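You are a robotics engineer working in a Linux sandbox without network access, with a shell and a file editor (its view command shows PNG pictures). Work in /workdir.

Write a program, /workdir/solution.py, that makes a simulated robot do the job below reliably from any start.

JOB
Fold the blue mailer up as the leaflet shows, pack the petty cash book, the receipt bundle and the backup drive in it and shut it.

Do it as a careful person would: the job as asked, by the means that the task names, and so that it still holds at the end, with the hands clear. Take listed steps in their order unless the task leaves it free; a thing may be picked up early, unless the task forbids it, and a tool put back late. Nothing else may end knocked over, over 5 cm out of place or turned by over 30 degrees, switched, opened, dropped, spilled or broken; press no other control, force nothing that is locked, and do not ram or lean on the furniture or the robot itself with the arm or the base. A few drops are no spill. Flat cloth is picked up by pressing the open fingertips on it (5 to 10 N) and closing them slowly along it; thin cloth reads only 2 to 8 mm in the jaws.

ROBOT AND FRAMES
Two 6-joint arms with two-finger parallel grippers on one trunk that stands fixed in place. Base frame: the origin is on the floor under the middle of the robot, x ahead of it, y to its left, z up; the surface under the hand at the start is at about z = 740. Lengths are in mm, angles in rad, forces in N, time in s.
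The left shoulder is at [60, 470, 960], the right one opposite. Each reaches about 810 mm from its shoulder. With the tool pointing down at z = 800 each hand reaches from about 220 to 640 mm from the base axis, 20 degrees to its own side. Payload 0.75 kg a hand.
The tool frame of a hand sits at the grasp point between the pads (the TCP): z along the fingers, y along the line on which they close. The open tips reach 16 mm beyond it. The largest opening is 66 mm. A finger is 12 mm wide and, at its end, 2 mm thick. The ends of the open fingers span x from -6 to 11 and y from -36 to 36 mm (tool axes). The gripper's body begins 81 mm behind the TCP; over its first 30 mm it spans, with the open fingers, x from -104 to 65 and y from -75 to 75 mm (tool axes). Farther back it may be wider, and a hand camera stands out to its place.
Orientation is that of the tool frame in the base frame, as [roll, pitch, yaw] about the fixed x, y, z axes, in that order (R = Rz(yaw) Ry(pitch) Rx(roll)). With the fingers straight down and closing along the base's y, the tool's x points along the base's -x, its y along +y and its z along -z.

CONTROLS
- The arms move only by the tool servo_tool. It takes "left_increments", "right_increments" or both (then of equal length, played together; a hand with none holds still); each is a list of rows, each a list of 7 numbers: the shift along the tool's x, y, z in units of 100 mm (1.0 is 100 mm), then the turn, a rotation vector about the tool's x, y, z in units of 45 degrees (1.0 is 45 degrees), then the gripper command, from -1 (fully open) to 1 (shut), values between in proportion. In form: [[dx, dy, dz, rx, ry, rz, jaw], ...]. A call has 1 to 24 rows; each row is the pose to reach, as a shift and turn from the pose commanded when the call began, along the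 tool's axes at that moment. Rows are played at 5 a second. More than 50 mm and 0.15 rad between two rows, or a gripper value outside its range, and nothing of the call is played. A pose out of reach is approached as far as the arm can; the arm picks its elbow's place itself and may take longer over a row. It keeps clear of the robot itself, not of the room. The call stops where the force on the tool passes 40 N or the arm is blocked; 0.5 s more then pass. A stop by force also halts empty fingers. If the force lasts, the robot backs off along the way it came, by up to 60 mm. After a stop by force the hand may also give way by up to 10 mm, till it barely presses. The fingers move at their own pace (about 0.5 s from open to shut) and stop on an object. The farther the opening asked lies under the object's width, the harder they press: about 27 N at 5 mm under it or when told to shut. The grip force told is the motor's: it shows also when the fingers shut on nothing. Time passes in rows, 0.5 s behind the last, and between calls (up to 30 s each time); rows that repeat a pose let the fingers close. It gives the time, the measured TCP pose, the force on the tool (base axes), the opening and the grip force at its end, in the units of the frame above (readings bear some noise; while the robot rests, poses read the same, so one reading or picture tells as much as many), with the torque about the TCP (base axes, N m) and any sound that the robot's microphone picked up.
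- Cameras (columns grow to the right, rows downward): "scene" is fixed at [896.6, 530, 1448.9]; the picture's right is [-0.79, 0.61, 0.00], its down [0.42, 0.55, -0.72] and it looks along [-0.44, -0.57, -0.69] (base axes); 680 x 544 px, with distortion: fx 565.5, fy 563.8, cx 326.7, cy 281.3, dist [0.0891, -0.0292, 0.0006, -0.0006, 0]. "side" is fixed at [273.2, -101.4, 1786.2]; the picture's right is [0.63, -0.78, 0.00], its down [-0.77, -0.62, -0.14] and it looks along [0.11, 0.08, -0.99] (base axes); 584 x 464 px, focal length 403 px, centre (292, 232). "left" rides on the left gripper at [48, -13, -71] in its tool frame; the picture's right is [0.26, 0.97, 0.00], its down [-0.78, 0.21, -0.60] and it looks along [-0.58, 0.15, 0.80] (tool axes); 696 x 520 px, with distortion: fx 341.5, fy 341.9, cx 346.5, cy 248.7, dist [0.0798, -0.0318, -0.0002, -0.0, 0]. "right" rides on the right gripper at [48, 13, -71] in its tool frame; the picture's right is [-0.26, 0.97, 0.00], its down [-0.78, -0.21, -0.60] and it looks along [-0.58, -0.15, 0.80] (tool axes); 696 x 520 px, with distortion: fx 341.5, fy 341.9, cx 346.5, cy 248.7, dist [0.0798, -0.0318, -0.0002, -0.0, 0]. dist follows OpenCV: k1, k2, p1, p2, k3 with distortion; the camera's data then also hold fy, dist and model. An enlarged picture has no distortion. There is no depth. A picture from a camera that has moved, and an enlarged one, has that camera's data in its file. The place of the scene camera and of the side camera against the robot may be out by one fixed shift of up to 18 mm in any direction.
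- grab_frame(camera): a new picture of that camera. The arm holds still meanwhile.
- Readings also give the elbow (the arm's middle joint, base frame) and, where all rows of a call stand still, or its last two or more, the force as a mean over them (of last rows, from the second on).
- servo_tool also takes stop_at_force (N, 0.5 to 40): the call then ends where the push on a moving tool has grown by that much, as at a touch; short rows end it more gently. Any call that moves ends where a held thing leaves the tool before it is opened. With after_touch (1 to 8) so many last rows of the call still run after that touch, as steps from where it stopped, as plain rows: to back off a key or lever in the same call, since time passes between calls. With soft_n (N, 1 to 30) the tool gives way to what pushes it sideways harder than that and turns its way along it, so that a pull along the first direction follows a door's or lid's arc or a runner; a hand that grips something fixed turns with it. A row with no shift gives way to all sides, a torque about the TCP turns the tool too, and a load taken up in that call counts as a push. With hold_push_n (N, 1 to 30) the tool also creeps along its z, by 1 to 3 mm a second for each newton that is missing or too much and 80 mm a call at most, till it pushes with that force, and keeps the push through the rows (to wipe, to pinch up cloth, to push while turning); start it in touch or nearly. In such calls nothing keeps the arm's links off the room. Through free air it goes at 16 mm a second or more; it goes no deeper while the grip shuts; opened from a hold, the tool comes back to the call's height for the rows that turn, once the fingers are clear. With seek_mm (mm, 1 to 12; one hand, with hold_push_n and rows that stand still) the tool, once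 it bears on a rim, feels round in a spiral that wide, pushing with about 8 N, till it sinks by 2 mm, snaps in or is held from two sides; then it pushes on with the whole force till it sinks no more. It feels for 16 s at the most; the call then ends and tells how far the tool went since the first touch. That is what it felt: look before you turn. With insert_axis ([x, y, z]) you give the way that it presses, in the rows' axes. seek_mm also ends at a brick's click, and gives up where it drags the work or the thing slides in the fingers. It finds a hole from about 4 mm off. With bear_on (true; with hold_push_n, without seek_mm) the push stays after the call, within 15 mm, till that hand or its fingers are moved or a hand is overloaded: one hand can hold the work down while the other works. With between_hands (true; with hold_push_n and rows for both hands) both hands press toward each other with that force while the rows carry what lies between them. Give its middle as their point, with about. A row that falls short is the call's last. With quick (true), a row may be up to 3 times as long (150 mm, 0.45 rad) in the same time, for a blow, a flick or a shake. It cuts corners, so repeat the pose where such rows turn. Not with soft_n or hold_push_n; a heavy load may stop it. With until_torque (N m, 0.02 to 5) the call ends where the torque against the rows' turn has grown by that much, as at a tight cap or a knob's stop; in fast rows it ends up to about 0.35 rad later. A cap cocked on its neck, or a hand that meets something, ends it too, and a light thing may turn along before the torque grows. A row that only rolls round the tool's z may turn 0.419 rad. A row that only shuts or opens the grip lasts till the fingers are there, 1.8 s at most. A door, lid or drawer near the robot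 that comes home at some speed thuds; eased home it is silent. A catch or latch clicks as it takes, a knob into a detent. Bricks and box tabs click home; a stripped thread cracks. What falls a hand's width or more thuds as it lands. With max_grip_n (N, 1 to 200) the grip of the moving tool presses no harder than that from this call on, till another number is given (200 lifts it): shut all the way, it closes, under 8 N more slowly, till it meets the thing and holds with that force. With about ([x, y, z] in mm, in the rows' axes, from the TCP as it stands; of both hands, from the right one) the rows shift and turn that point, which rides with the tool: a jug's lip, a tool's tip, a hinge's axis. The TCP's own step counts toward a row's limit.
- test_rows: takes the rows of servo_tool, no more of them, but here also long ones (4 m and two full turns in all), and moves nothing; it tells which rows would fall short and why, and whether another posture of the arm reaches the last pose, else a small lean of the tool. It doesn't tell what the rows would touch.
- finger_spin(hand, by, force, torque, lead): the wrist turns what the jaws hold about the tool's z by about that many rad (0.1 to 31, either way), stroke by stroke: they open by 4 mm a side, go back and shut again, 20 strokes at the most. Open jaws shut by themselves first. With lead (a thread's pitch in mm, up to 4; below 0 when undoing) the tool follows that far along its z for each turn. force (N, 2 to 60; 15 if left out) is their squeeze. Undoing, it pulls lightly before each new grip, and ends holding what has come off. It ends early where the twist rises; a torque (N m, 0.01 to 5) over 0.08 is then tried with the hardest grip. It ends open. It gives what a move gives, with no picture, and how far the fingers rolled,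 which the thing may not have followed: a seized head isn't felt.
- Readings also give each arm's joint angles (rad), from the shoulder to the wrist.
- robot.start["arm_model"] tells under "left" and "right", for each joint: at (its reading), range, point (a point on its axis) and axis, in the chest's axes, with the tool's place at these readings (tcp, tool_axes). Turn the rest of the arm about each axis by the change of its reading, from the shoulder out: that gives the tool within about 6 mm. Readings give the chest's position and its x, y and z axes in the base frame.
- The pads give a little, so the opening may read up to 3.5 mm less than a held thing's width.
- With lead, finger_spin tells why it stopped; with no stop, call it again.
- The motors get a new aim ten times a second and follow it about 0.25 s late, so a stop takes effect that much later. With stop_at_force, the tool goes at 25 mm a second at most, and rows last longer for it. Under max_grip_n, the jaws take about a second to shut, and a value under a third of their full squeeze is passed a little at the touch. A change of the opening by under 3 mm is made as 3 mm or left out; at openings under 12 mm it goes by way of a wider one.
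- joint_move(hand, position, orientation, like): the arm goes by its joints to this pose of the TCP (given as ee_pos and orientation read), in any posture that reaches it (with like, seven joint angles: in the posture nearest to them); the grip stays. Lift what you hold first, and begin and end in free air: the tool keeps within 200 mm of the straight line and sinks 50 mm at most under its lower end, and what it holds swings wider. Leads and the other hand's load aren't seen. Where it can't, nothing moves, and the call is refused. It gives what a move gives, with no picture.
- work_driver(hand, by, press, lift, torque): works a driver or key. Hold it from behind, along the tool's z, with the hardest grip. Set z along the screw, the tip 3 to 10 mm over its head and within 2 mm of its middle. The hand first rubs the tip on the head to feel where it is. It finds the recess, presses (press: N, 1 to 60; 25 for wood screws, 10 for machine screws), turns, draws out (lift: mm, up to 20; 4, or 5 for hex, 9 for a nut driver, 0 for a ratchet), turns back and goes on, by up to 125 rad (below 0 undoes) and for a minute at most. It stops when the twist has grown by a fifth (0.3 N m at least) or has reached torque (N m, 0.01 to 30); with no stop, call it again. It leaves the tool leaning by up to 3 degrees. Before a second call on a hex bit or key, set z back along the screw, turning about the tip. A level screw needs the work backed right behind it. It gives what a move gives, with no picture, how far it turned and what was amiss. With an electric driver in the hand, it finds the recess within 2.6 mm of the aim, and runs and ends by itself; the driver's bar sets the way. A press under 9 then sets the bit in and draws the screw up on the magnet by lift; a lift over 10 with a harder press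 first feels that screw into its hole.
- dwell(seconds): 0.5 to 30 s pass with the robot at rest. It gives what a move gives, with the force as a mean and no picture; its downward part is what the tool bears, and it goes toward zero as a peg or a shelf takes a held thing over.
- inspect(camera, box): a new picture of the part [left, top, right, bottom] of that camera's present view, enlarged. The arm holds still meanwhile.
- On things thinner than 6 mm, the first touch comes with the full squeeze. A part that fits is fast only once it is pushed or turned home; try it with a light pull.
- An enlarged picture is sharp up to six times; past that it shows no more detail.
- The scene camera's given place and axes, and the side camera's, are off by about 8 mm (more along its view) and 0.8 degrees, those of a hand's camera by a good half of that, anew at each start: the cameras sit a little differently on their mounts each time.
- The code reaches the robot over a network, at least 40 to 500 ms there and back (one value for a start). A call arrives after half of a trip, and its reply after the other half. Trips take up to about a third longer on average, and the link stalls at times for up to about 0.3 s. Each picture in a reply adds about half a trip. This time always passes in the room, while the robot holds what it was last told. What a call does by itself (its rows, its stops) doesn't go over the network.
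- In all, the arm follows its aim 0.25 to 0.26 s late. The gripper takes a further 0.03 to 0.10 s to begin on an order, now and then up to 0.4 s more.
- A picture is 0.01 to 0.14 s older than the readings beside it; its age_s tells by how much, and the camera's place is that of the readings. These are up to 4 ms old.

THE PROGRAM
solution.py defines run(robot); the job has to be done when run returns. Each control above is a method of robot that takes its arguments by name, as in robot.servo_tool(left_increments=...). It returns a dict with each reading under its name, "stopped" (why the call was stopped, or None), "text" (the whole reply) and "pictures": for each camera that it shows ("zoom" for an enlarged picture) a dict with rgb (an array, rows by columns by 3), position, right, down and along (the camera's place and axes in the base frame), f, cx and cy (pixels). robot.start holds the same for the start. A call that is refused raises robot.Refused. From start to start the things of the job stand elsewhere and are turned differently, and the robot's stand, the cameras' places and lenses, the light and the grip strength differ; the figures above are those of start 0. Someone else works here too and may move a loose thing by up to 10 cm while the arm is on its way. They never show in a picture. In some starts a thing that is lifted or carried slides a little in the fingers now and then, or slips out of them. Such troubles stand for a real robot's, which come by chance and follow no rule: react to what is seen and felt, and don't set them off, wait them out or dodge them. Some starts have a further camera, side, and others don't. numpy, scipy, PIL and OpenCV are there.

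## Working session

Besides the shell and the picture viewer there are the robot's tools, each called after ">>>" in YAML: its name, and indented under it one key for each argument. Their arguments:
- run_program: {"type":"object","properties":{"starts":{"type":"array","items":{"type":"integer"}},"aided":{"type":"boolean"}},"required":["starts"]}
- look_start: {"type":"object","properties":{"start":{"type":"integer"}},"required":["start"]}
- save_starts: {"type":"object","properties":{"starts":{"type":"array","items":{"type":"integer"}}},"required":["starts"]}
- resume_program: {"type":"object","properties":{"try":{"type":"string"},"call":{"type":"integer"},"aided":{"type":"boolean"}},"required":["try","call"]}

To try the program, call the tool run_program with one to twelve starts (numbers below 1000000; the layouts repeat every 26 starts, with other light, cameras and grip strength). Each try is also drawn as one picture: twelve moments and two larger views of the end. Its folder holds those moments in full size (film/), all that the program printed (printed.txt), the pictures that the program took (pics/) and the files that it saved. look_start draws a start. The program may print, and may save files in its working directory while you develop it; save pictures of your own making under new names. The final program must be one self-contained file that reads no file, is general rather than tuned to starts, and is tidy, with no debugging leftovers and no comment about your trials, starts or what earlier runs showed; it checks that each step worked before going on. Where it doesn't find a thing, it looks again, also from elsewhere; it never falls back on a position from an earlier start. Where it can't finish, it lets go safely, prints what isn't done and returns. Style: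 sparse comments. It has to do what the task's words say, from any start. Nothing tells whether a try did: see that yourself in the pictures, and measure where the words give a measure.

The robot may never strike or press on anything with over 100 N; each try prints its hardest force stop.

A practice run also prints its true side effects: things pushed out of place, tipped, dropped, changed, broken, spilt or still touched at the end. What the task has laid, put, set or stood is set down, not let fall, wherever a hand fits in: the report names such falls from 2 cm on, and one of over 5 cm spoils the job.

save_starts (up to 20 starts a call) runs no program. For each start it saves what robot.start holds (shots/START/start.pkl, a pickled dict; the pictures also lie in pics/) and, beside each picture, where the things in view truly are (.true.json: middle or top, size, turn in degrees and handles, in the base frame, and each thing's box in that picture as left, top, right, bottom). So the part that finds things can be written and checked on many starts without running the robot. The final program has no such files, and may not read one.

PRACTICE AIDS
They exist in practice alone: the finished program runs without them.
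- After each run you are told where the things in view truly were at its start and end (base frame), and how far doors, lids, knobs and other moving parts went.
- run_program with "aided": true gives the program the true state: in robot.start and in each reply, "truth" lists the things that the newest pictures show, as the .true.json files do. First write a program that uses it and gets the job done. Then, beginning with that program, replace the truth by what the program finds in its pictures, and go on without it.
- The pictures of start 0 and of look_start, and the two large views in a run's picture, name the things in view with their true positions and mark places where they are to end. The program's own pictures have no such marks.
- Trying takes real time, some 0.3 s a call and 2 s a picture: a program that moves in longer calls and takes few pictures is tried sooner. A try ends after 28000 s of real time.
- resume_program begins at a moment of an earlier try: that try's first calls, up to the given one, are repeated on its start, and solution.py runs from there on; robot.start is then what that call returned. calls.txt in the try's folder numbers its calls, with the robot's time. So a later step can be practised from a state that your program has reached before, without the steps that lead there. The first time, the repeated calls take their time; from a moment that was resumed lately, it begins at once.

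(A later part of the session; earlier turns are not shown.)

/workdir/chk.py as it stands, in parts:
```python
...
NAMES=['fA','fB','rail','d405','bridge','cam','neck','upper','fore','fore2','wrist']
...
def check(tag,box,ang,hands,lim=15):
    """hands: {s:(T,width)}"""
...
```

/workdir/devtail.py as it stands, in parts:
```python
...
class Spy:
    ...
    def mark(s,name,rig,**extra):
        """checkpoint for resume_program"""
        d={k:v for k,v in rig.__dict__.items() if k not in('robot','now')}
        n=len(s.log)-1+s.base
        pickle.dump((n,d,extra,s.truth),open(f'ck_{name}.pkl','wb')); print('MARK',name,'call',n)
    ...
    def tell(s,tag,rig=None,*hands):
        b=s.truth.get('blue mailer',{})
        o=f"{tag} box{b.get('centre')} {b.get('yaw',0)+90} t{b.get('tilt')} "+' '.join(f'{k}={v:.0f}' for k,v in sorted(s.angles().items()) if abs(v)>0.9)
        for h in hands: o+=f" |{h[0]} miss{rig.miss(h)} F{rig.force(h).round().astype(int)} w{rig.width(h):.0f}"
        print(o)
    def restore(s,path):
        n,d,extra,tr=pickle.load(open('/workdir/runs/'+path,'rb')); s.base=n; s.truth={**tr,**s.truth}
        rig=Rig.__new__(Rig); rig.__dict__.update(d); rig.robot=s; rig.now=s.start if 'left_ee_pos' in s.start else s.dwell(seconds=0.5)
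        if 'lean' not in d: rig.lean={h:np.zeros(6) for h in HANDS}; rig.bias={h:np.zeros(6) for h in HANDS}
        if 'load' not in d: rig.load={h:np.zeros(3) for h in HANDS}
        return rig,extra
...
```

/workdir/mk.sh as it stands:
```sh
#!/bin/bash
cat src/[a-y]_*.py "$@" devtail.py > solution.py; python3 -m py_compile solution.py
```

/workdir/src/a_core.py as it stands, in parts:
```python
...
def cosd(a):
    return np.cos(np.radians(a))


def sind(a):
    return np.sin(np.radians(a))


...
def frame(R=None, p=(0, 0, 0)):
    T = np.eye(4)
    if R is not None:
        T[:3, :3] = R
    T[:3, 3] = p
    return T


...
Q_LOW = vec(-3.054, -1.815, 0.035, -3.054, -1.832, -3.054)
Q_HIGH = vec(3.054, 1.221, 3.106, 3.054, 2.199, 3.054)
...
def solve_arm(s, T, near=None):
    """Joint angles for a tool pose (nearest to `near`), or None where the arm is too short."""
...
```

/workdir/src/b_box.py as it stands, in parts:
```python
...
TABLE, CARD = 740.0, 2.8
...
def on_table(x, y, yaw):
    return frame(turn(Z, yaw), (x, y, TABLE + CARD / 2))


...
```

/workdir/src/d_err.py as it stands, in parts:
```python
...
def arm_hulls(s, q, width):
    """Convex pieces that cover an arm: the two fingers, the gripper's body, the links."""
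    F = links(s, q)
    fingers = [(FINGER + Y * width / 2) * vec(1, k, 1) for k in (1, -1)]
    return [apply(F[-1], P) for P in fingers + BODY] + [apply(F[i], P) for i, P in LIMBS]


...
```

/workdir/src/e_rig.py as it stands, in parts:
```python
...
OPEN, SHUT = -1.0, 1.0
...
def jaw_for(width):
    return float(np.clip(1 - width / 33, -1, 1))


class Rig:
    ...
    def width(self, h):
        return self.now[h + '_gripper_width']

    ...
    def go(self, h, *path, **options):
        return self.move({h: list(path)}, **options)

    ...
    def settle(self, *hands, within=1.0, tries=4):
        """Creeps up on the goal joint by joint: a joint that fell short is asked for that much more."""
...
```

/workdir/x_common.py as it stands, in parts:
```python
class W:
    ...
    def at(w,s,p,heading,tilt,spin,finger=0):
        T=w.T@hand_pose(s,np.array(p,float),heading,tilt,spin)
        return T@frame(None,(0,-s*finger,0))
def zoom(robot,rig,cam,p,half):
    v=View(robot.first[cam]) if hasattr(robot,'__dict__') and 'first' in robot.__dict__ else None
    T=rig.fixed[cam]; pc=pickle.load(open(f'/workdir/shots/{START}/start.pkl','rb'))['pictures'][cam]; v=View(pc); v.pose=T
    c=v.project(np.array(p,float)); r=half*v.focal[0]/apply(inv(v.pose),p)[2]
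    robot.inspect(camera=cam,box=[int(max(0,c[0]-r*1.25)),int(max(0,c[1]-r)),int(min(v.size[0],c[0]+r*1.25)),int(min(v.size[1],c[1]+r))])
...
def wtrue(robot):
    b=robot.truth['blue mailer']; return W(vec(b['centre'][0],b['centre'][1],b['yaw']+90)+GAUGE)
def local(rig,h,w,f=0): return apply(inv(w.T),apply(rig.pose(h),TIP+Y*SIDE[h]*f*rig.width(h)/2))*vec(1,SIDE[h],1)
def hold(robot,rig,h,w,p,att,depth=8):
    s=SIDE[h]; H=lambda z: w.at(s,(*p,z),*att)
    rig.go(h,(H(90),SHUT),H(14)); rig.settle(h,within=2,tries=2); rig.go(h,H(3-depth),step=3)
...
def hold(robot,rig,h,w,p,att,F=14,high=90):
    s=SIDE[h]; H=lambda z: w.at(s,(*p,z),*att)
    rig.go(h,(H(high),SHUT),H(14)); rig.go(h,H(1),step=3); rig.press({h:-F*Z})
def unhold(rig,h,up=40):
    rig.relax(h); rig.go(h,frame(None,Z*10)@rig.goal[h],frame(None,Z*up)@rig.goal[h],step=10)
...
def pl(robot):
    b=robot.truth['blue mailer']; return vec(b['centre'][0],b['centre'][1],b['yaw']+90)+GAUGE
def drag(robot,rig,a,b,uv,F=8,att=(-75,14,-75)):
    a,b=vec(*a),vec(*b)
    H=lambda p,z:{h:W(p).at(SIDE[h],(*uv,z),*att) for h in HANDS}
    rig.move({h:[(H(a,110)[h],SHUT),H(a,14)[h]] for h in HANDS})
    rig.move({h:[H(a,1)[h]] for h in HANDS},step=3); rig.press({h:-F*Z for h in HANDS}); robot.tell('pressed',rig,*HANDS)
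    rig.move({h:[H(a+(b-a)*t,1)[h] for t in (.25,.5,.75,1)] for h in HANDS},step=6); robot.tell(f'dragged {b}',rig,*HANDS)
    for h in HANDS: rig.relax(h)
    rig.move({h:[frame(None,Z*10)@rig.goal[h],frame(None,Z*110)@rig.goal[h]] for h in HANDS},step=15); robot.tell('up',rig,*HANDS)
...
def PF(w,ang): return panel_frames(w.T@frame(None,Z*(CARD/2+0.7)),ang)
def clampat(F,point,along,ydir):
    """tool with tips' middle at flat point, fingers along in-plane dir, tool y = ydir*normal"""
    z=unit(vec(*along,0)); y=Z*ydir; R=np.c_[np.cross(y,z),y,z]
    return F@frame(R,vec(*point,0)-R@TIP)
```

>>> resume_program:
  try: "027_start15"
  call: 79
  aided: true

```text
start 15: the program ran to its end; ended at 169 s after 16 calls; force stops 0; side effects: records is still touched; records left dust is still touched; picture: runs/031_start15/film.png
truly, at the start (base frame, mm): blue mailer middle [335.0, 11.0, 741.0], turned -92.0 degrees; petty cash book middle [694.0, -173.0, 748.0], turned 175.0 degrees; blue mailer inside top [339.0, 10.0, 743.0], turned -92.0 degrees; receipt bundle middle [517.0, -294.0, 748.0], turned -155.0 degrees; backup drive middle [722.0, 280.0, 748.0], turned -37.0 degrees; blue mailer left outer wall middle [341.0, 153.0, 741.0], turned to 0.0 degrees (shut 90.0, open 0.0); blue mailer left wall top middle [342.0, 191.0, 741.0], turned to 0.0 degrees (shut 90.0, open 0.0); blue mailer right inner wall middle [327.0, -207.0, 741.0], turned to 0.0 degrees (shut 90.0, open 0.0); blue mailer right wall top middle [329.0, -170.0, 741.0], turned to 0.0 degrees (shut 90.0, open 0.0); blue mailer left front ear middle [241.0, 149.0, 741.0], turned to -0.0 degrees (shut 90.0, open 0.0); blue mailer left inner wall middle [344.0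, 229.0, 741.0], turned to 0.0 degrees (shut 90.0, open 0.0); blue mailer right outer wall middle [330.0, -132.0, 741.0], turned to 0.0 degrees (shut 90.0, open 0.0); blue mailer right back ear middle [430.0, -128.0, 741.0], turned to 0.0 degrees (shut 90.0, open 0.0); blue mailer left back ear middle [440.0, 142.0, 741.0], turned to 0.0 degrees (shut 90.0, open 0.0); blue mailer front wall middle [235.0, 14.0, 741.0], turned to 0.0 degrees (shut 90.0, open 0.0); blue mailer back wall middle [437.0, 7.0, 741.0], turned to -0.0 degrees (shut 90.0, open 0.0)
truly, at the end (base frame, mm): blue mailer middle [319.0, 20.0, 741.0], turned -84.0 degrees; petty cash book middle [694.0, -173.0, 748.0], turned 175.0 degrees; blue mailer inside top [323.0, 20.0, 743.0], turned -84.0 degrees; receipt bundle middle [517.0, -294.0, 748.0], turned -155.0 degrees; backup drive middle [722.0, 280.0, 748.0], turned -37.0 degrees; blue mailer left lid wing middle [413.0, 148.0, 870.0], turned to 34.8 degrees (shut 90.0, open 0.0); blue mailer right outer wall middle [334.0, -122.0, 742.0], turned to 0.0 degrees (shut 90.0, open 0.0); blue mailer left back ear middle [387.0, 163.0, 771.0], turned to 0.0 degrees (shut 90.0, open 0.0); blue mailer front wall middle [219.0, 10.0, 742.0], turned to 0.0 degrees (shut 90.0, open 0.0); blue mailer right front ear middle [234.0, -124.0, 742.0], turned to 0.0 degrees (shut 90.0, open 0.0); blue mailer right wall top middle [337.0, -160.0, 742.0], turned to -0.0 degrees (shut 90.0, open 0.0); blue mailer back wall middle [401.0, 28.0, 772.0], turned to 63.2 degrees (shut 90.0, open 0.0); blue mailer right back ear middle [414.0, -106.0, 771.0], turned to 0.0 degrees (shut 90.0, open 0.0); blue mailer lid middle [438.0, 32.0, 864.0], turned to 7.1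 degrees (shut 90.0, open 0.0); blue mailer left outer wall middle [305.0, 162.0, 742.0], turned to 0.0 degrees (shut 90.0, open 0.0); blue mailer left wall top middle [301.0, 200.0, 742.0], turned to 0.0 degrees (shut 90.0, open 0.0)
truly, parts that move: blue mailer left outer wall turns from 90 (shut) to 0 (open) degrees: 0 at the start, 0 to 0 on the way, 0 at the end; blue mailer left wall top turns from 90 (shut) to 0 (open) degrees: 0 at the start, 0 to 0 on the way, 0 at the end; blue mailer right inner wall turns from 90 (shut) to 0 (open) degrees: 0 at the start, 0 to 0 on the way, -0 at the end; blue mailer right wall top turns from 90 (shut) to 0 (open) degrees: 0 at the start, 0 to 0 on the way, -0 at the end; blue mailer left front ear turns from 90 (shut) to 0 (open) degrees: -0 at the start, -0 to -0 on the way, 0 at the end; blue mailer left inner wall turns from 90 (shut) to 0 (open) degrees: 0 at the start, 0 to 0 on the way, -0 at the end; blue mailer right outer wall turns from 90 (shut) to 0 (open) degrees: 0 at the start, 0 to 0 on the way, 0 at the end; blue mailer right back ear turns from 90 (shut) to 0 (open) degrees: 0 at the start, 0 to 0 on the way, 0 at the end
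hold box[322.0, 19.0, 741.0] 4.0 t0 wingL=24 |r miss[-0.1  2.5  3.3] F[ 4  5 24] w0
[189.5 132.8   5.1] box[322.0, 19.0, 741.0] 4.0 t0 wingL=24 |l miss[ 1.2  0.7 -0. ] F[-5  2  4] w66
clamp 1.8 box[322.0, 19.0, 741.0] 4.0 t0 wingL=33 |l miss[ 1.2  0.3 -1.1] F[ 3 -2  4] w2
MARK clamp call 89
20 box[320.0, 20.0, 742.0] 5.0 t0 back=15 lid=4 wingL=36 |l miss[ 0.5  2.4 -6.4] F[ 8 -3 -8] w2 |r miss[-0.8  2.4  3.2] F[ 2  5 22] w0
 box[320.0, 20.0, 742.0] 5.0 t0 back=15 lid=4 wingL=36
45 box[319.0, 20.0, 741.0] 6.0 t0 back=39 lid=5 wingL=35 |l miss[ 0.7  4.9 -5. ] F[ 6 -2 -8] w2 |r miss[-1.3  2.5  3.2] F[ 2  4 22] w0
 box[319.0, 20.0, 742.0] 6.0 t0 back=39 lid=5 wingL=35
70 box[319.0, 20.0, 741.0] 6.0 t0 back=63 lid=7 wingL=35 |l miss[ 3.   4.1 -2.8] F[3 2 3] w2 |r miss[-1.4  2.4  3.3] F[ 2  4 22] w0
 box[319.0, 20.0, 741.0] 6.0 t0 back=63 lid=7 wingL=35
Traceback (most recent call last):
  File "solution.py", line 781, in run
    try: experiment(spy)
         ~~~~~~~~~~^^^^^
  File "solution.py", line 735, in experiment
    rig.go(L,*[G(t) for t in np.linspace(a,b,5)[1:]],step=8); robot.tell(f'{b}',rig,L,R)
    ~~~~~~^^^^^^^^^^^^^^^^^^^^^^^^^^^^^^^^^^^^^^^^^^^^^^^^^^
  File "solution.py", line 554, in go
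    return self.move({h: list(path)}, **options)
           ~~~~~~~~~^^^^^^^^^^^^^^^^^^^^^^^^^^^^
  File "solution.py", line 551, in move
    return self.drive(self.plan(paths, step), **options)
                      ~~~~~~~~~^^^^^^^^^^^^^
  File "solution.py", line 520, in plan
    raise Failed(f'the {h} arm cannot reach {np.round(blend(A, T, t)[:3, 3])} {q}')
<run_path>.Failed: the left arm cannot reach [355. 158. 869.] [-0.7  0.6  2.5 -3.   1.5  3.1]
```

```bash
cd /workdir; cat >> chk.py <<'E'
def scan(s,Ts,wd=0):
    q=None; Q=[]; low=(1e9,''); bx=1e9
    for T in Ts:
        q=solve_arm(s,T,q)
        if q is None: return 'UNREACH'
        Q.append(q)
        for nm,H in zip(NAMES,arm_hulls(s,q,wd)):
            if nm[0]!='f' or nm[:4]=='fore': low=min(low,(round(H[:,2].min()-TABLE),nm))
            if nm!='upper' and (H[:,2]<890).any(): bx=min(bx,H[H[:,2]<890,0].min())
    Q=np.array(Q); m=np.degrees(np.minimum(Q-Q_LOW,Q_HIGH-Q).min(0)); Q=np.degrees(Q)
    return f'margin{m.min():.0f}(j{m.argmin()}) q3[{Q[:,3].min():.0f},{Q[:,3].max():.0f}] q4[{Q[:,4].min():.0f},{Q[:,4].max():.0f}] q5[{Q[:,5].min():.0f},{Q[:,5].max():.0f}] low{low} xmin{bx:.0f}'
E
cat > c2.py <<'E'
from chk import *
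w=W((318,15,4))
for b in (0,15,25):
  for w0,w1 in ((35,35),(42,20),(42,5)):
    G=lambda th: clampat(PF(w,{'back':th,'wingL':w0+(w1-w0)*th/100})['wingL'],(185,97+36),(-sind(b),-cosd(b)),-1)
    print(b,w0,w1,scan(1,[G(t) for t in range(0,101,5)]))
E
python3 c2.py
```

```text
0 35 35 margin-14(j5) q3[-177,-81] q4[41,103] q5[41,189] low(14, 'rail') xmin155
0 42 20 margin-16(j5) q3[-148,-72] q4[39,95] q5[31,191] low(32, 'rail') xmin213
0 42 5 margin-8(j5) q3[-130,-72] q4[42,87] q5[31,183] low(32, 'rail') xmin257
15 35 35 margin-13(j5) q3[-182,-65] q4[35,78] q5[26,188] low(9, 'rail') xmin152
15 42 20 margin-11(j5) q3[-150,-58] q4[41,72] q5[17,186] low(26, 'rail') xmin209
15 42 5 margin-1(j5) q3[-122,-58] q4[49,67] q5[17,176] low(26, 'rail') xmin260
25 35 35 margin-15(j5) q3[-185,-59] q4[28,79] q5[18,190] low(3, 'rail') xmin148
25 42 20 margin-7(j5) q3[-152,-53] q4[37,78] q5[11,182] low(19, 'rail') xmin208
25 42 5 margin7(j5) q3[-120,-53] q4[48,78] q5[11,168] low(19, 'rail') xmin257
```

```bash
cd /workdir; cat > e14.py <<'E'
START=15
def experiment(robot):
    rig,x=robot.restore('027_start15/ck_wing.pkl')
    L,R='left','right'
    zoom(robot,rig,'side',(450,60,740),130); w=wtrue(robot)
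    unhold(rig,R,50); hold(robot,rig,R,w,(-25,60),(-60,20,-90),F=18,high=50); w=wtrue(robot); robot.tell('hold',rig,R)
    G=lambda th,om=None: clampat(PF(w,{'back':th,'wingL':42-0.37*th if om is None else om})['wingL'],(185,97+36),(-sind(25),-cosd(25)),-1)
    A=G(0)@frame(None,(0,-3,0))
    rig.go(L,frame(None,(15,50,60))@A,frame(None,(15,45,0))@A,step=20); rig.settle(L); robot.tell(f'{local(rig,L,w,1)}',rig,L)
    rig.go(L,A,step=6); robot.tell(f'{local(rig,L,w,1)}',rig,L)
    rig.go(L,(G(0),jaw_for(16)),step=4); rig.go(L,(G(0),SHUT),max_grip_n=200); robot.tell(f'clamp {rig.width(L)}',rig,L)
    rig.go(L,*[G(t) for t in np.linspace(0,95,16)[1:]],step=10)
    zoom(robot,rig,'scene',(400,60,800),160); rig.now=robot.dwell(seconds=6); robot.tell('top',rig,L,R)
    rig.go(L,*[G(t,7) for t in np.linspace(95,56,7)[1:]],step=10); robot.tell('back',rig,L)
    rig.go(L,(G(56,7),jaw_for(30))); rig.go(L,G(56,7)@frame(None,-70*Z)); robot.tell('free',rig,L)
    unhold(rig,R,110)
    robot.mark('raised',rig)
    drag(robot,rig,pl(robot),(403,0,0),(10,140),att=(-90,12,-75)); w=wtrue(robot)
    robot.mark('pose2',rig)
    hold(robot,rig,R,w,(-10,160),(-90,32,-90),F=18); w=wtrue(robot); robot.tell('hold',rig,R)
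    B=lambda th,v=84,r=78: w.at(1,(66.5+r*cosd(th)+6*sind(th),v,r*sind(th)-6*cosd(th)+2),-110,65,-110)
    rig.go(L,frame(None,Z*80)@B(42,200),B(42,190),B(42,120)); rig.go(L,B(42),step=10); robot.tell('in',rig,L)
    for a,b in ((42,80),(80,115),(115,146)):
        rig.go(L,*[B(t) for t in np.linspace(a,b,5)[1:]],step=6); robot.tell(f'{b}',rig,L,R)
    zoom(robot,rig,'scene',(400,60,800),160); rig.now=robot.dwell(seconds=8); robot.tell('top',rig,L,R)
    rig.go(L,*[B(t) for t in np.linspace(146,72,7)[1:]],B(72,200),step=12); robot.tell('free',rig,L)
    robot.mark('backdone',rig)
E
./mk.sh x_common.py e14.py
```

```text
(no output)
```

>>> resume_program:
  try: "027_start15"
  call: 79
  aided: true

```text
start 15: the program ran to its end; ended at 215 s after 34 calls; force stops 0; side effects: records right side is still touched; picture: runs/032_start15/film.png
truly, at the start (base frame, mm): blue mailer middle [335.0, 11.0, 741.0], turned -92.0 degrees; petty cash book middle [694.0, -173.0, 748.0], turned 175.0 degrees; blue mailer inside top [339.0, 10.0, 743.0], turned -92.0 degrees; receipt bundle middle [517.0, -294.0, 748.0], turned -155.0 degrees; backup drive middle [722.0, 280.0, 748.0], turned -37.0 degrees; blue mailer left outer wall middle [341.0, 153.0, 741.0], turned to 0.0 degrees (shut 90.0, open 0.0); blue mailer left wall top middle [342.0, 191.0, 741.0], turned to 0.0 degrees (shut 90.0, open 0.0); blue mailer right inner wall middle [327.0, -207.0, 741.0], turned to 0.0 degrees (shut 90.0, open 0.0); blue mailer right wall top middle [329.0, -170.0, 741.0], turned to 0.0 degrees (shut 90.0, open 0.0); blue mailer left front ear middle [241.0, 149.0, 741.0], turned to -0.0 degrees (shut 90.0, open 0.0); blue mailer left inner wall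 middle [344.0, 229.0, 741.0], turned to 0.0 degrees (shut 90.0, open 0.0); blue mailer right outer wall middle [330.0, -132.0, 741.0], turned to 0.0 degrees (shut 90.0, open 0.0); blue mailer right back ear middle [430.0, -128.0, 741.0], turned to 0.0 degrees (shut 90.0, open 0.0); blue mailer left back ear middle [440.0, 142.0, 741.0], turned to 0.0 degrees (shut 90.0, open 0.0); blue mailer front wall middle [235.0, 14.0, 741.0], turned to 0.0 degrees (shut 90.0, open 0.0); blue mailer back wall middle [437.0, 7.0, 741.0], turned to -0.0 degrees (shut 90.0, open 0.0)
truly, at the end (base frame, mm): blue mailer middle [404.0, 5.0, 741.0], turned -90.0 degrees; petty cash book middle [694.0, -173.0, 748.0], turned 175.0 degrees; blue mailer inside top [408.0, 5.0, 743.0], turned -90.0 degrees; receipt bundle middle [517.0, -294.0, 748.0], turned -155.0 degrees; backup drive middle [722.0, 280.0, 748.0], turned -37.0 degrees; blue mailer right wall top middle [405.0, -176.0, 741.0], turned to 0.4 degrees (shut 90.0, open 0.0); blue mailer right outer wall middle [405.0, -138.0, 741.0], turned to -0.0 degrees (shut 90.0, open 0.0); blue mailer left lid wing middle [569.0, 128.0, 833.0], turned to 18.4 degrees (shut 90.0, open 0.0); blue mailer left back ear middle [495.0, 141.0, 763.0], turned to 0.0 degrees (shut 90.0, open 0.0); blue mailer right inner wall middle [405.0, -213.0, 742.0], turned to -0.0 degrees (shut 90.0, open 0.0); blue mailer right front ear middle [305.0, -130.0, 742.0], turned to 0.0 degrees (shut 90.0, open 0.0); blue mailer right back ear middle [497.0, -129.0, 763.0], turned to 0.0 degrees (shut 90.0, open 0.0); blue mailer lid middle [574.0, 6.0, 826.0], turned to -0.1 degrees (shut 90.0, open 0.0); blue mailer back wall middle [497.0, 6.0,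 763.0], turned to 39.4 degrees (shut 90.0, open 0.0); blue mailer left outer wall middle [403.0, 148.0, 741.0], turned to -0.0 degrees (shut 90.0, open 0.0); blue mailer left wall top middle [403.0, 186.0, 742.0], turned to 0.2 degrees (shut 90.0, open 0.0)
truly, parts that move: blue mailer left outer wall turns from 90 (shut) to 0 (open) degrees: 0 at the start, 0 to 0 on the way, -0 at the end; blue mailer left wall top turns from 90 (shut) to 0 (open) degrees: 0 at the start, 0 to 0.2 on the way, 0.2 at the end; blue mailer right inner wall turns from 90 (shut) to 0 (open) degrees: 0 at the start, 0 to 0 on the way, -0 at the end; blue mailer right wall top turns from 90 (shut) to 0 (open) degrees: 0 at the start, 0 to 0.4 on the way, 0.4 at the end; blue mailer left front ear turns from 90 (shut) to 0 (open) degrees: -0 at the start, -0 to -0 on the way, 0 at the end; blue mailer left inner wall turns from 90 (shut) to 0 (open) degrees: 0 at the start, 0 to 0 on the way, -0 at the end; blue mailer right outer wall turns from 90 (shut) to 0 (open) degrees: 0 at the start, 0 to 0.1 on the way, -0 at the end; blue mailer right back ear turns from 90 (shut) to 0 (open) degrees: 0 at the start, 0 to 0 on the way, 0 at the end
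hold box[322.0, 19.0, 741.0] 4.0 t0 wingL=24 |r miss[0.1 2.6 3.3] F[ 5  7 23] w0
[203.8 187.6   5.4] box[322.0, 19.0, 741.0] 4.0 t0 wingL=24 |l miss[0.8 0.2 1.3] F[-2  2  8] w65
[187.2 148.3   5.3] box[322.0, 19.0, 741.0] 4.0 t0 wingL=24 |l miss[2.1 4.4 1.3] F[ 8  0 -4] w66
clamp 1.8 box[322.0, 18.0, 741.0] 4.0 t0 wingL=42 |l miss[0.5 0.3 2.5] F[2 0 2] w2
top box[320.0, 19.0, 741.0] 5.0 t0 back=88 lid=7 wingL=7 |l miss[2.7 3.1 1.7] F[ 2  2 -4] w2 |r miss[-1.2  1.9  3.4] F[ 2  4 20] w0
back box[321.0, 18.0, 741.0] 5.0 t0 back=54 lid=2 wingL=7 |l miss[1.  1.3 0.2] F[-6  2  4] w2
free box[321.0, 18.0, 741.0] 5.0 t0 back=43 wingL=18 |l miss[ 0.5 -1.6 -0.5] F[ 6 -2 -4] w30
MARK raised call 102
pressed box[321.0, 18.0, 741.0] 5.0 t0 back=43 |l miss[-0.1  1.6  3.1] F[ 0  4 20] w0 |r miss[0.5 0.9 2.3] F[ 1  1 16] w0
dragged [403.   0.   0.] box[402.0, 3.0, 741.0] 0.0 t0 back=39 |l miss[-3.8 -1.9  3.7] F[-11   7  18] w0 |r miss[-4.   0.5  1.9] F[-10  -6  14] w0
up box[402.0, 3.0, 742.0] 0.0 t0 wingL=18 |l miss[-0.5  0.8 -1.7] F[ 0  1 -4] w0 |r miss[ 0.2 -1.  -1.9] F[-1 -1 -4] w0
MARK pose2 call 109
hold box[404.0, 5.0, 741.0] 0.0 t0 wingL=18 |r miss[4.2 2.6 4.1] F[ 0  0 25] w0
Traceback (most recent call last):
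  File "solution.py", line 789, in run
    try: experiment(spy)
         ~~~~~~~~~~^^^^^
  File "solution.py", line 743, in experiment
    rig.go(L,frame(None,Z*80)@B(42,200),B(42,190),B(42,120)); rig.go(L,B(42),step=10); robot.tell('in',rig,L)
                                                              ~~~~~~^^^^^^^^^^^^^^^^^
  File "solution.py", line 554, in go
    return self.move({h: list(path)}, **options)
           ~~~~~~~~~^^^^^^^^^^^^^^^^^^^^^^^^^^^^
  File "solution.py", line 551, in move
    return self.drive(self.plan(paths, step), **options)
                      ~~~~~~~~~^^^^^^^^^^^^^
  File "solution.py", line 520, in plan
    raise Failed(f'the {h} arm cannot reach {np.round(blend(A, T, t)[:3, 3])} {q}')
<run_path>.Failed: the left arm cannot reach [534.  98. 800.] [-0.4  1.2  0.8 -1.2  1.4  2. ]
```

```bash
cd /workdir; cat > c2.py <<'E'
from chk import *
for pose in ((318,15,4),(305,0,10),(325,25,0)):
  w=W(pose); box=on_table(*pose)
  for b in (5,15):
    G=lambda th: clampat(PF(w,{'back':th,'wingL':42-0.33*th})['wingL'],(185,97+36),(-sind(b),-cosd(b)),1)
    print(pose,b,scan(1,[G(t) for t in range(0,113,4)]))
  for p,att in (((-25,60),(-60,20,-90)),((-35,65),(-30,15,-90)),((-35,70),(-70,30,-90))):
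    check(f'{p}{att}',box,{'back':105,'lid':7,'wingL':5},{1:(G(112),2),-1:(w.at(-1,(*p,3),*att),0)},lim=8)
w=W((395,0,0)); box=on_table(395,0,0)
for hd,t in ((-100,65),(-110,65)):
  B=lambda th,v=84,r=76: w.at(1,(66.5+r*cosd(th)+6*sind(th),v,r*sind(th)-6*cosd(th)+2),hd,t,hd)
  print(scan(1,[B(t) for t in range(44,155,5)]))
  for th,a in ((44,57),(60,57),(90,88),(120,119),(152,150)): check(f'{hd} {th}',box,{'back':a,'lid':5,'wingL':18},{1:(B(th),0),-1:(w.at(-1,(-20,160,3),-90,32,-90),0)},lim=6)
E
python3 c2.py
```

```text
(318, 15, 4) 5 margin21(j5) q3[-131,-67] q4[44,85] q5[-154,19] low(8, 'd405') xmin230
(318, 15, 4) 15 margin13(j5) q3[-131,-58] q4[47,72] q5[-162,16] low(26, 'rail') xmin224
(-25, 60)(-60, 20, -90) q1[-131   72   16] L.fA-wingL:7 L.fB-wingL:-8 q-1[  3  21 -37] R.rail-lid:-5 R.rail-wingR:-3 R.wrist-lid:-3 R.wrist-tuck:-7 R.wrist-wingR:6 HH fB-d405:108
(-35, 65)(-30, 15, -90) q1[-131   72   16] L.fA-wingL:7 L.fB-wingL:-8 q-1[-15  32 -17] R.rail-lid:7 HH fB-d405:101
(-35, 70)(-70, 30, -90) q1[-131   72   16] L.fA-wingL:7 L.fB-wingL:-8 q-1[  66    9 -100] R.rail-lid:5 R.rail-wingR:4 R.wrist-wingR:7 HH fB-d405:128
(305, 0, 10) 5 margin28(j5) q3[-146,-77] q4[39,89] q5[-147,23] low(8, 'd405') xmin193
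(305, 0, 10) 15 margin18(j5) q3[-149,-66] q4[42,75] q5[-157,21] low(26, 'rail') xmin188
(-25, 60)(-60, 20, -90) q1[-149   75   21] L.fA-wingL:7 L.fB-wingL:-8 L.fore2-BEAM:8 q-1[ 12  19 -51] R.rail-lid:-5 R.rail-wingR:-3 R.wrist-lid:-5 R.wrist-tuck:-2 R.wrist-wingR:-6 HH fB-d405:108
(-35, 65)(-30, 15, -90) q1[-149   75   21] L.fA-wingL:7 L.fB-wingL:-8 L.fore2-BEAM:8 q-1[-13  28 -25] R.rail-lid:7 R.rail-BEAM:2 HH fB-d405:101
(-35, 70)(-70, 30, -90) q1[-149   75   21] L.fA-wingL:7 L.fB-wingL:-8 L.fore2-BEAM:8 q-1[  76   13 -118] R.rail-lid:5 R.rail-wingR:4 R.wrist-wingR:5 HH fB-d405:128
(325, 25, 0) 5 margin18(j5) q3[-122,-62] q4[47,84] q5[-157,15] low(8, 'd405') xmin253
(325, 25, 0) 15 margin11(j5) q3[-120,-55] q4[50,72] q5[-164,12] low(26, 'rail') xmin247
(-25, 60)(-60, 20, -90) q1[-120   72   12] L.fA-wingL:7 L.fB-wingL:-8 q-1[ -1  22 -27] R.rail-lid:-5 R.rail-wingR:-3 R.wrist-lid:-0 R.wrist-tuck:-7 HH fB-d405:108
(-35, 65)(-30, 15, -90) q1[-120   72   12] L.fA-wingL:7 L.fB-wingL:-8 q-1[-16  34 -12] R.rail-lid:7 HH fB-d405:101
(-35, 70)(-70, 30, -90) q1[-120   72   12] L.fA-wingL:7 L.fB-wingL:-8 q-1[ 51   7 -80] R.rail-lid:5 R.rail-wingR:4 HH fB-d405:128
margin11(j1) q3[-90,-75] q4[60,67] q5[120,143] low(21, 'cam') xmin335
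-100 44 q1[-75  67 120] L.fB-lid:2 L.fB-wingL:-4 L.rail-wingL:5 L.d405-wingL:-6 L.bridge-wingL:5 q-1[  64   30 -114] R.fA-outerR:-1 R.fB-outerR:-1 HH fA-d405:231
-100 60 q1[-76  66 122] L.fA-back:4 L.fA-lid:-5 L.fA-wingL:-5 L.fB-back:2 L.fB-lid:-5 L.fB-earBL:4 L.fB-wingL:-11 L.rail-wingL:0 L.d405-wingL:2 q-1[  64   30 -114] R.fA-outerR:-1 R.fB-outerR:-1 HH fB-d405:219
-100 90 q1[-80  64 127] L.fA-back:2 L.fA-lid:2 L.fA-wingL:5 L.fB-back:2 L.fB-lid:-5 L.fB-wingL:-6 L.rail-wingL:5 q-1[  64   30 -114] R.fA-outerR:-1 R.fB-outerR:-1 HH fB-d405:206
-100 120 q1[-84  61 134] L.fA-back:3 L.fA-lid:2 L.fA-wingL:4 L.fB-back:3 L.fB-lid:-1 L.fB-wingL:-1 q-1[  64   30 -114] R.fA-outerR:-1 R.fB-outerR:-1 R.d405-wingR:-16 HH fA-d405:205
-100 152 q1[-90  60 143] L.fA-back:2 L.fA-lid:-1 L.fA-earBL:5 L.fA-wingL:1 L.fB-back:2 L.fB-lid:-1 L.fB-earBL:5 L.fB-wingL:-1 L.cam-TABLE:24 q-1[  64   30 -114] R.fA-wingR:4 R.fA-outerR:-1 R.fB-outerR:-1 HH fB-d405:219
margin3(j1) q3[-79,-68] q4[66,78] q5[115,138] low(21, 'cam') xmin350
-110 44 q1[-68  78 115] L.fB-lid:4 L.fB-wingL:0 L.d405-wingL:-5 q-1[  64   30 -114] R.fA-outerR:-1 R.fB-outerR:-1 HH fA-rail:236
-110 60 q1[-69  76 118] L.fA-back:4 L.fA-lid:-4 L.fA-wingL:-4 L.fB-back:3 L.fB-lid:-5 L.fB-wingL:-11 L.rail-wingL:1 L.d405-wingL:1 q-1[  64   30 -114] R.fA-outerR:-1 R.fB-outerR:-1 HH fB-d405:226
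-110 90 q1[-71  73 123] L.fA-back:3 L.fA-lid:2 L.fB-back:2 L.fB-lid:-3 L.fB-wingL:-3 q-1[  64   30 -114] R.fA-outerR:-1 R.fB-outerR:-1 HH fA-d405:208
-110 120 q1[-75  69 130] L.fA-back:3 L.fA-lid:3 L.fB-back:3 L.fB-lid:1 L.fB-wingL:1 q-1[  64   30 -114] R.fA-outerR:-1 R.fB-outerR:-1 R.d405-wingR:-16 HH fA-d405:202
-110 152 q1[-79  67 138] L.fA-back:2 L.fA-lid:-0 L.fA-earBL:5 L.fA-wingL:2 L.fB-back:2 L.fB-lid:-1 L.fB-earBL:5 L.fB-wingL:-0 L.cam-TABLE:24 q-1[  64   30 -114] R.fA-wingR:4 R.fA-outerR:-1 R.fB-outerR:-1 HH fA-rail:212
```

```bash
cd /workdir; ls; ls src runs | head -80; cat mk.sh
```

```text
__pycache__
an1.py
an2.py
c1.py
c2.py
cal.pkl
cal1.py
cal2.py
cal3.py
chk.py
dev.py
devtail.py
dump.py
e1.py
e10.py
e11.py
e12.py
e13.py
e14.py
e2.py
e3.py
e4.py
e5.py
e6.py
e7.py
e8.py
e9.py
fr.py
fr2.py
fr3.py
fr4.py
fr5.py
geo.py
hull.py
ks.py
lib0.py
locals.json
mk.sh
mont.py
pics
plan.py
poses.json
runs
shots
solution.py
src
st.py
start0
tmp
vis0.py
x_common.py
runs:
002_start0
003_start0
004_start0
004_start15
004_start5
005_start5
006_start0
007_start15
008_start15
009_start15
010_start15
011_start15
012_start0
012_start15
012_start5
013_start15
014_start15
015_start15
016_start15
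017_start5
018_start15
019_start15
020_start15
021_start15
022_start15
023_start15
024_start15
025_start15
026_start15
027_start15
028_start15
029_start15
030_start15
031_start15
032_start15

src:
a_core.py
b_box.py
c_view.py
d_err.py
e_rig.py
g_cal.py
#!/bin/bash
cat src/[a-y]_*.py "$@" devtail.py > solution.py; python3 -m py_compile solution.py
```

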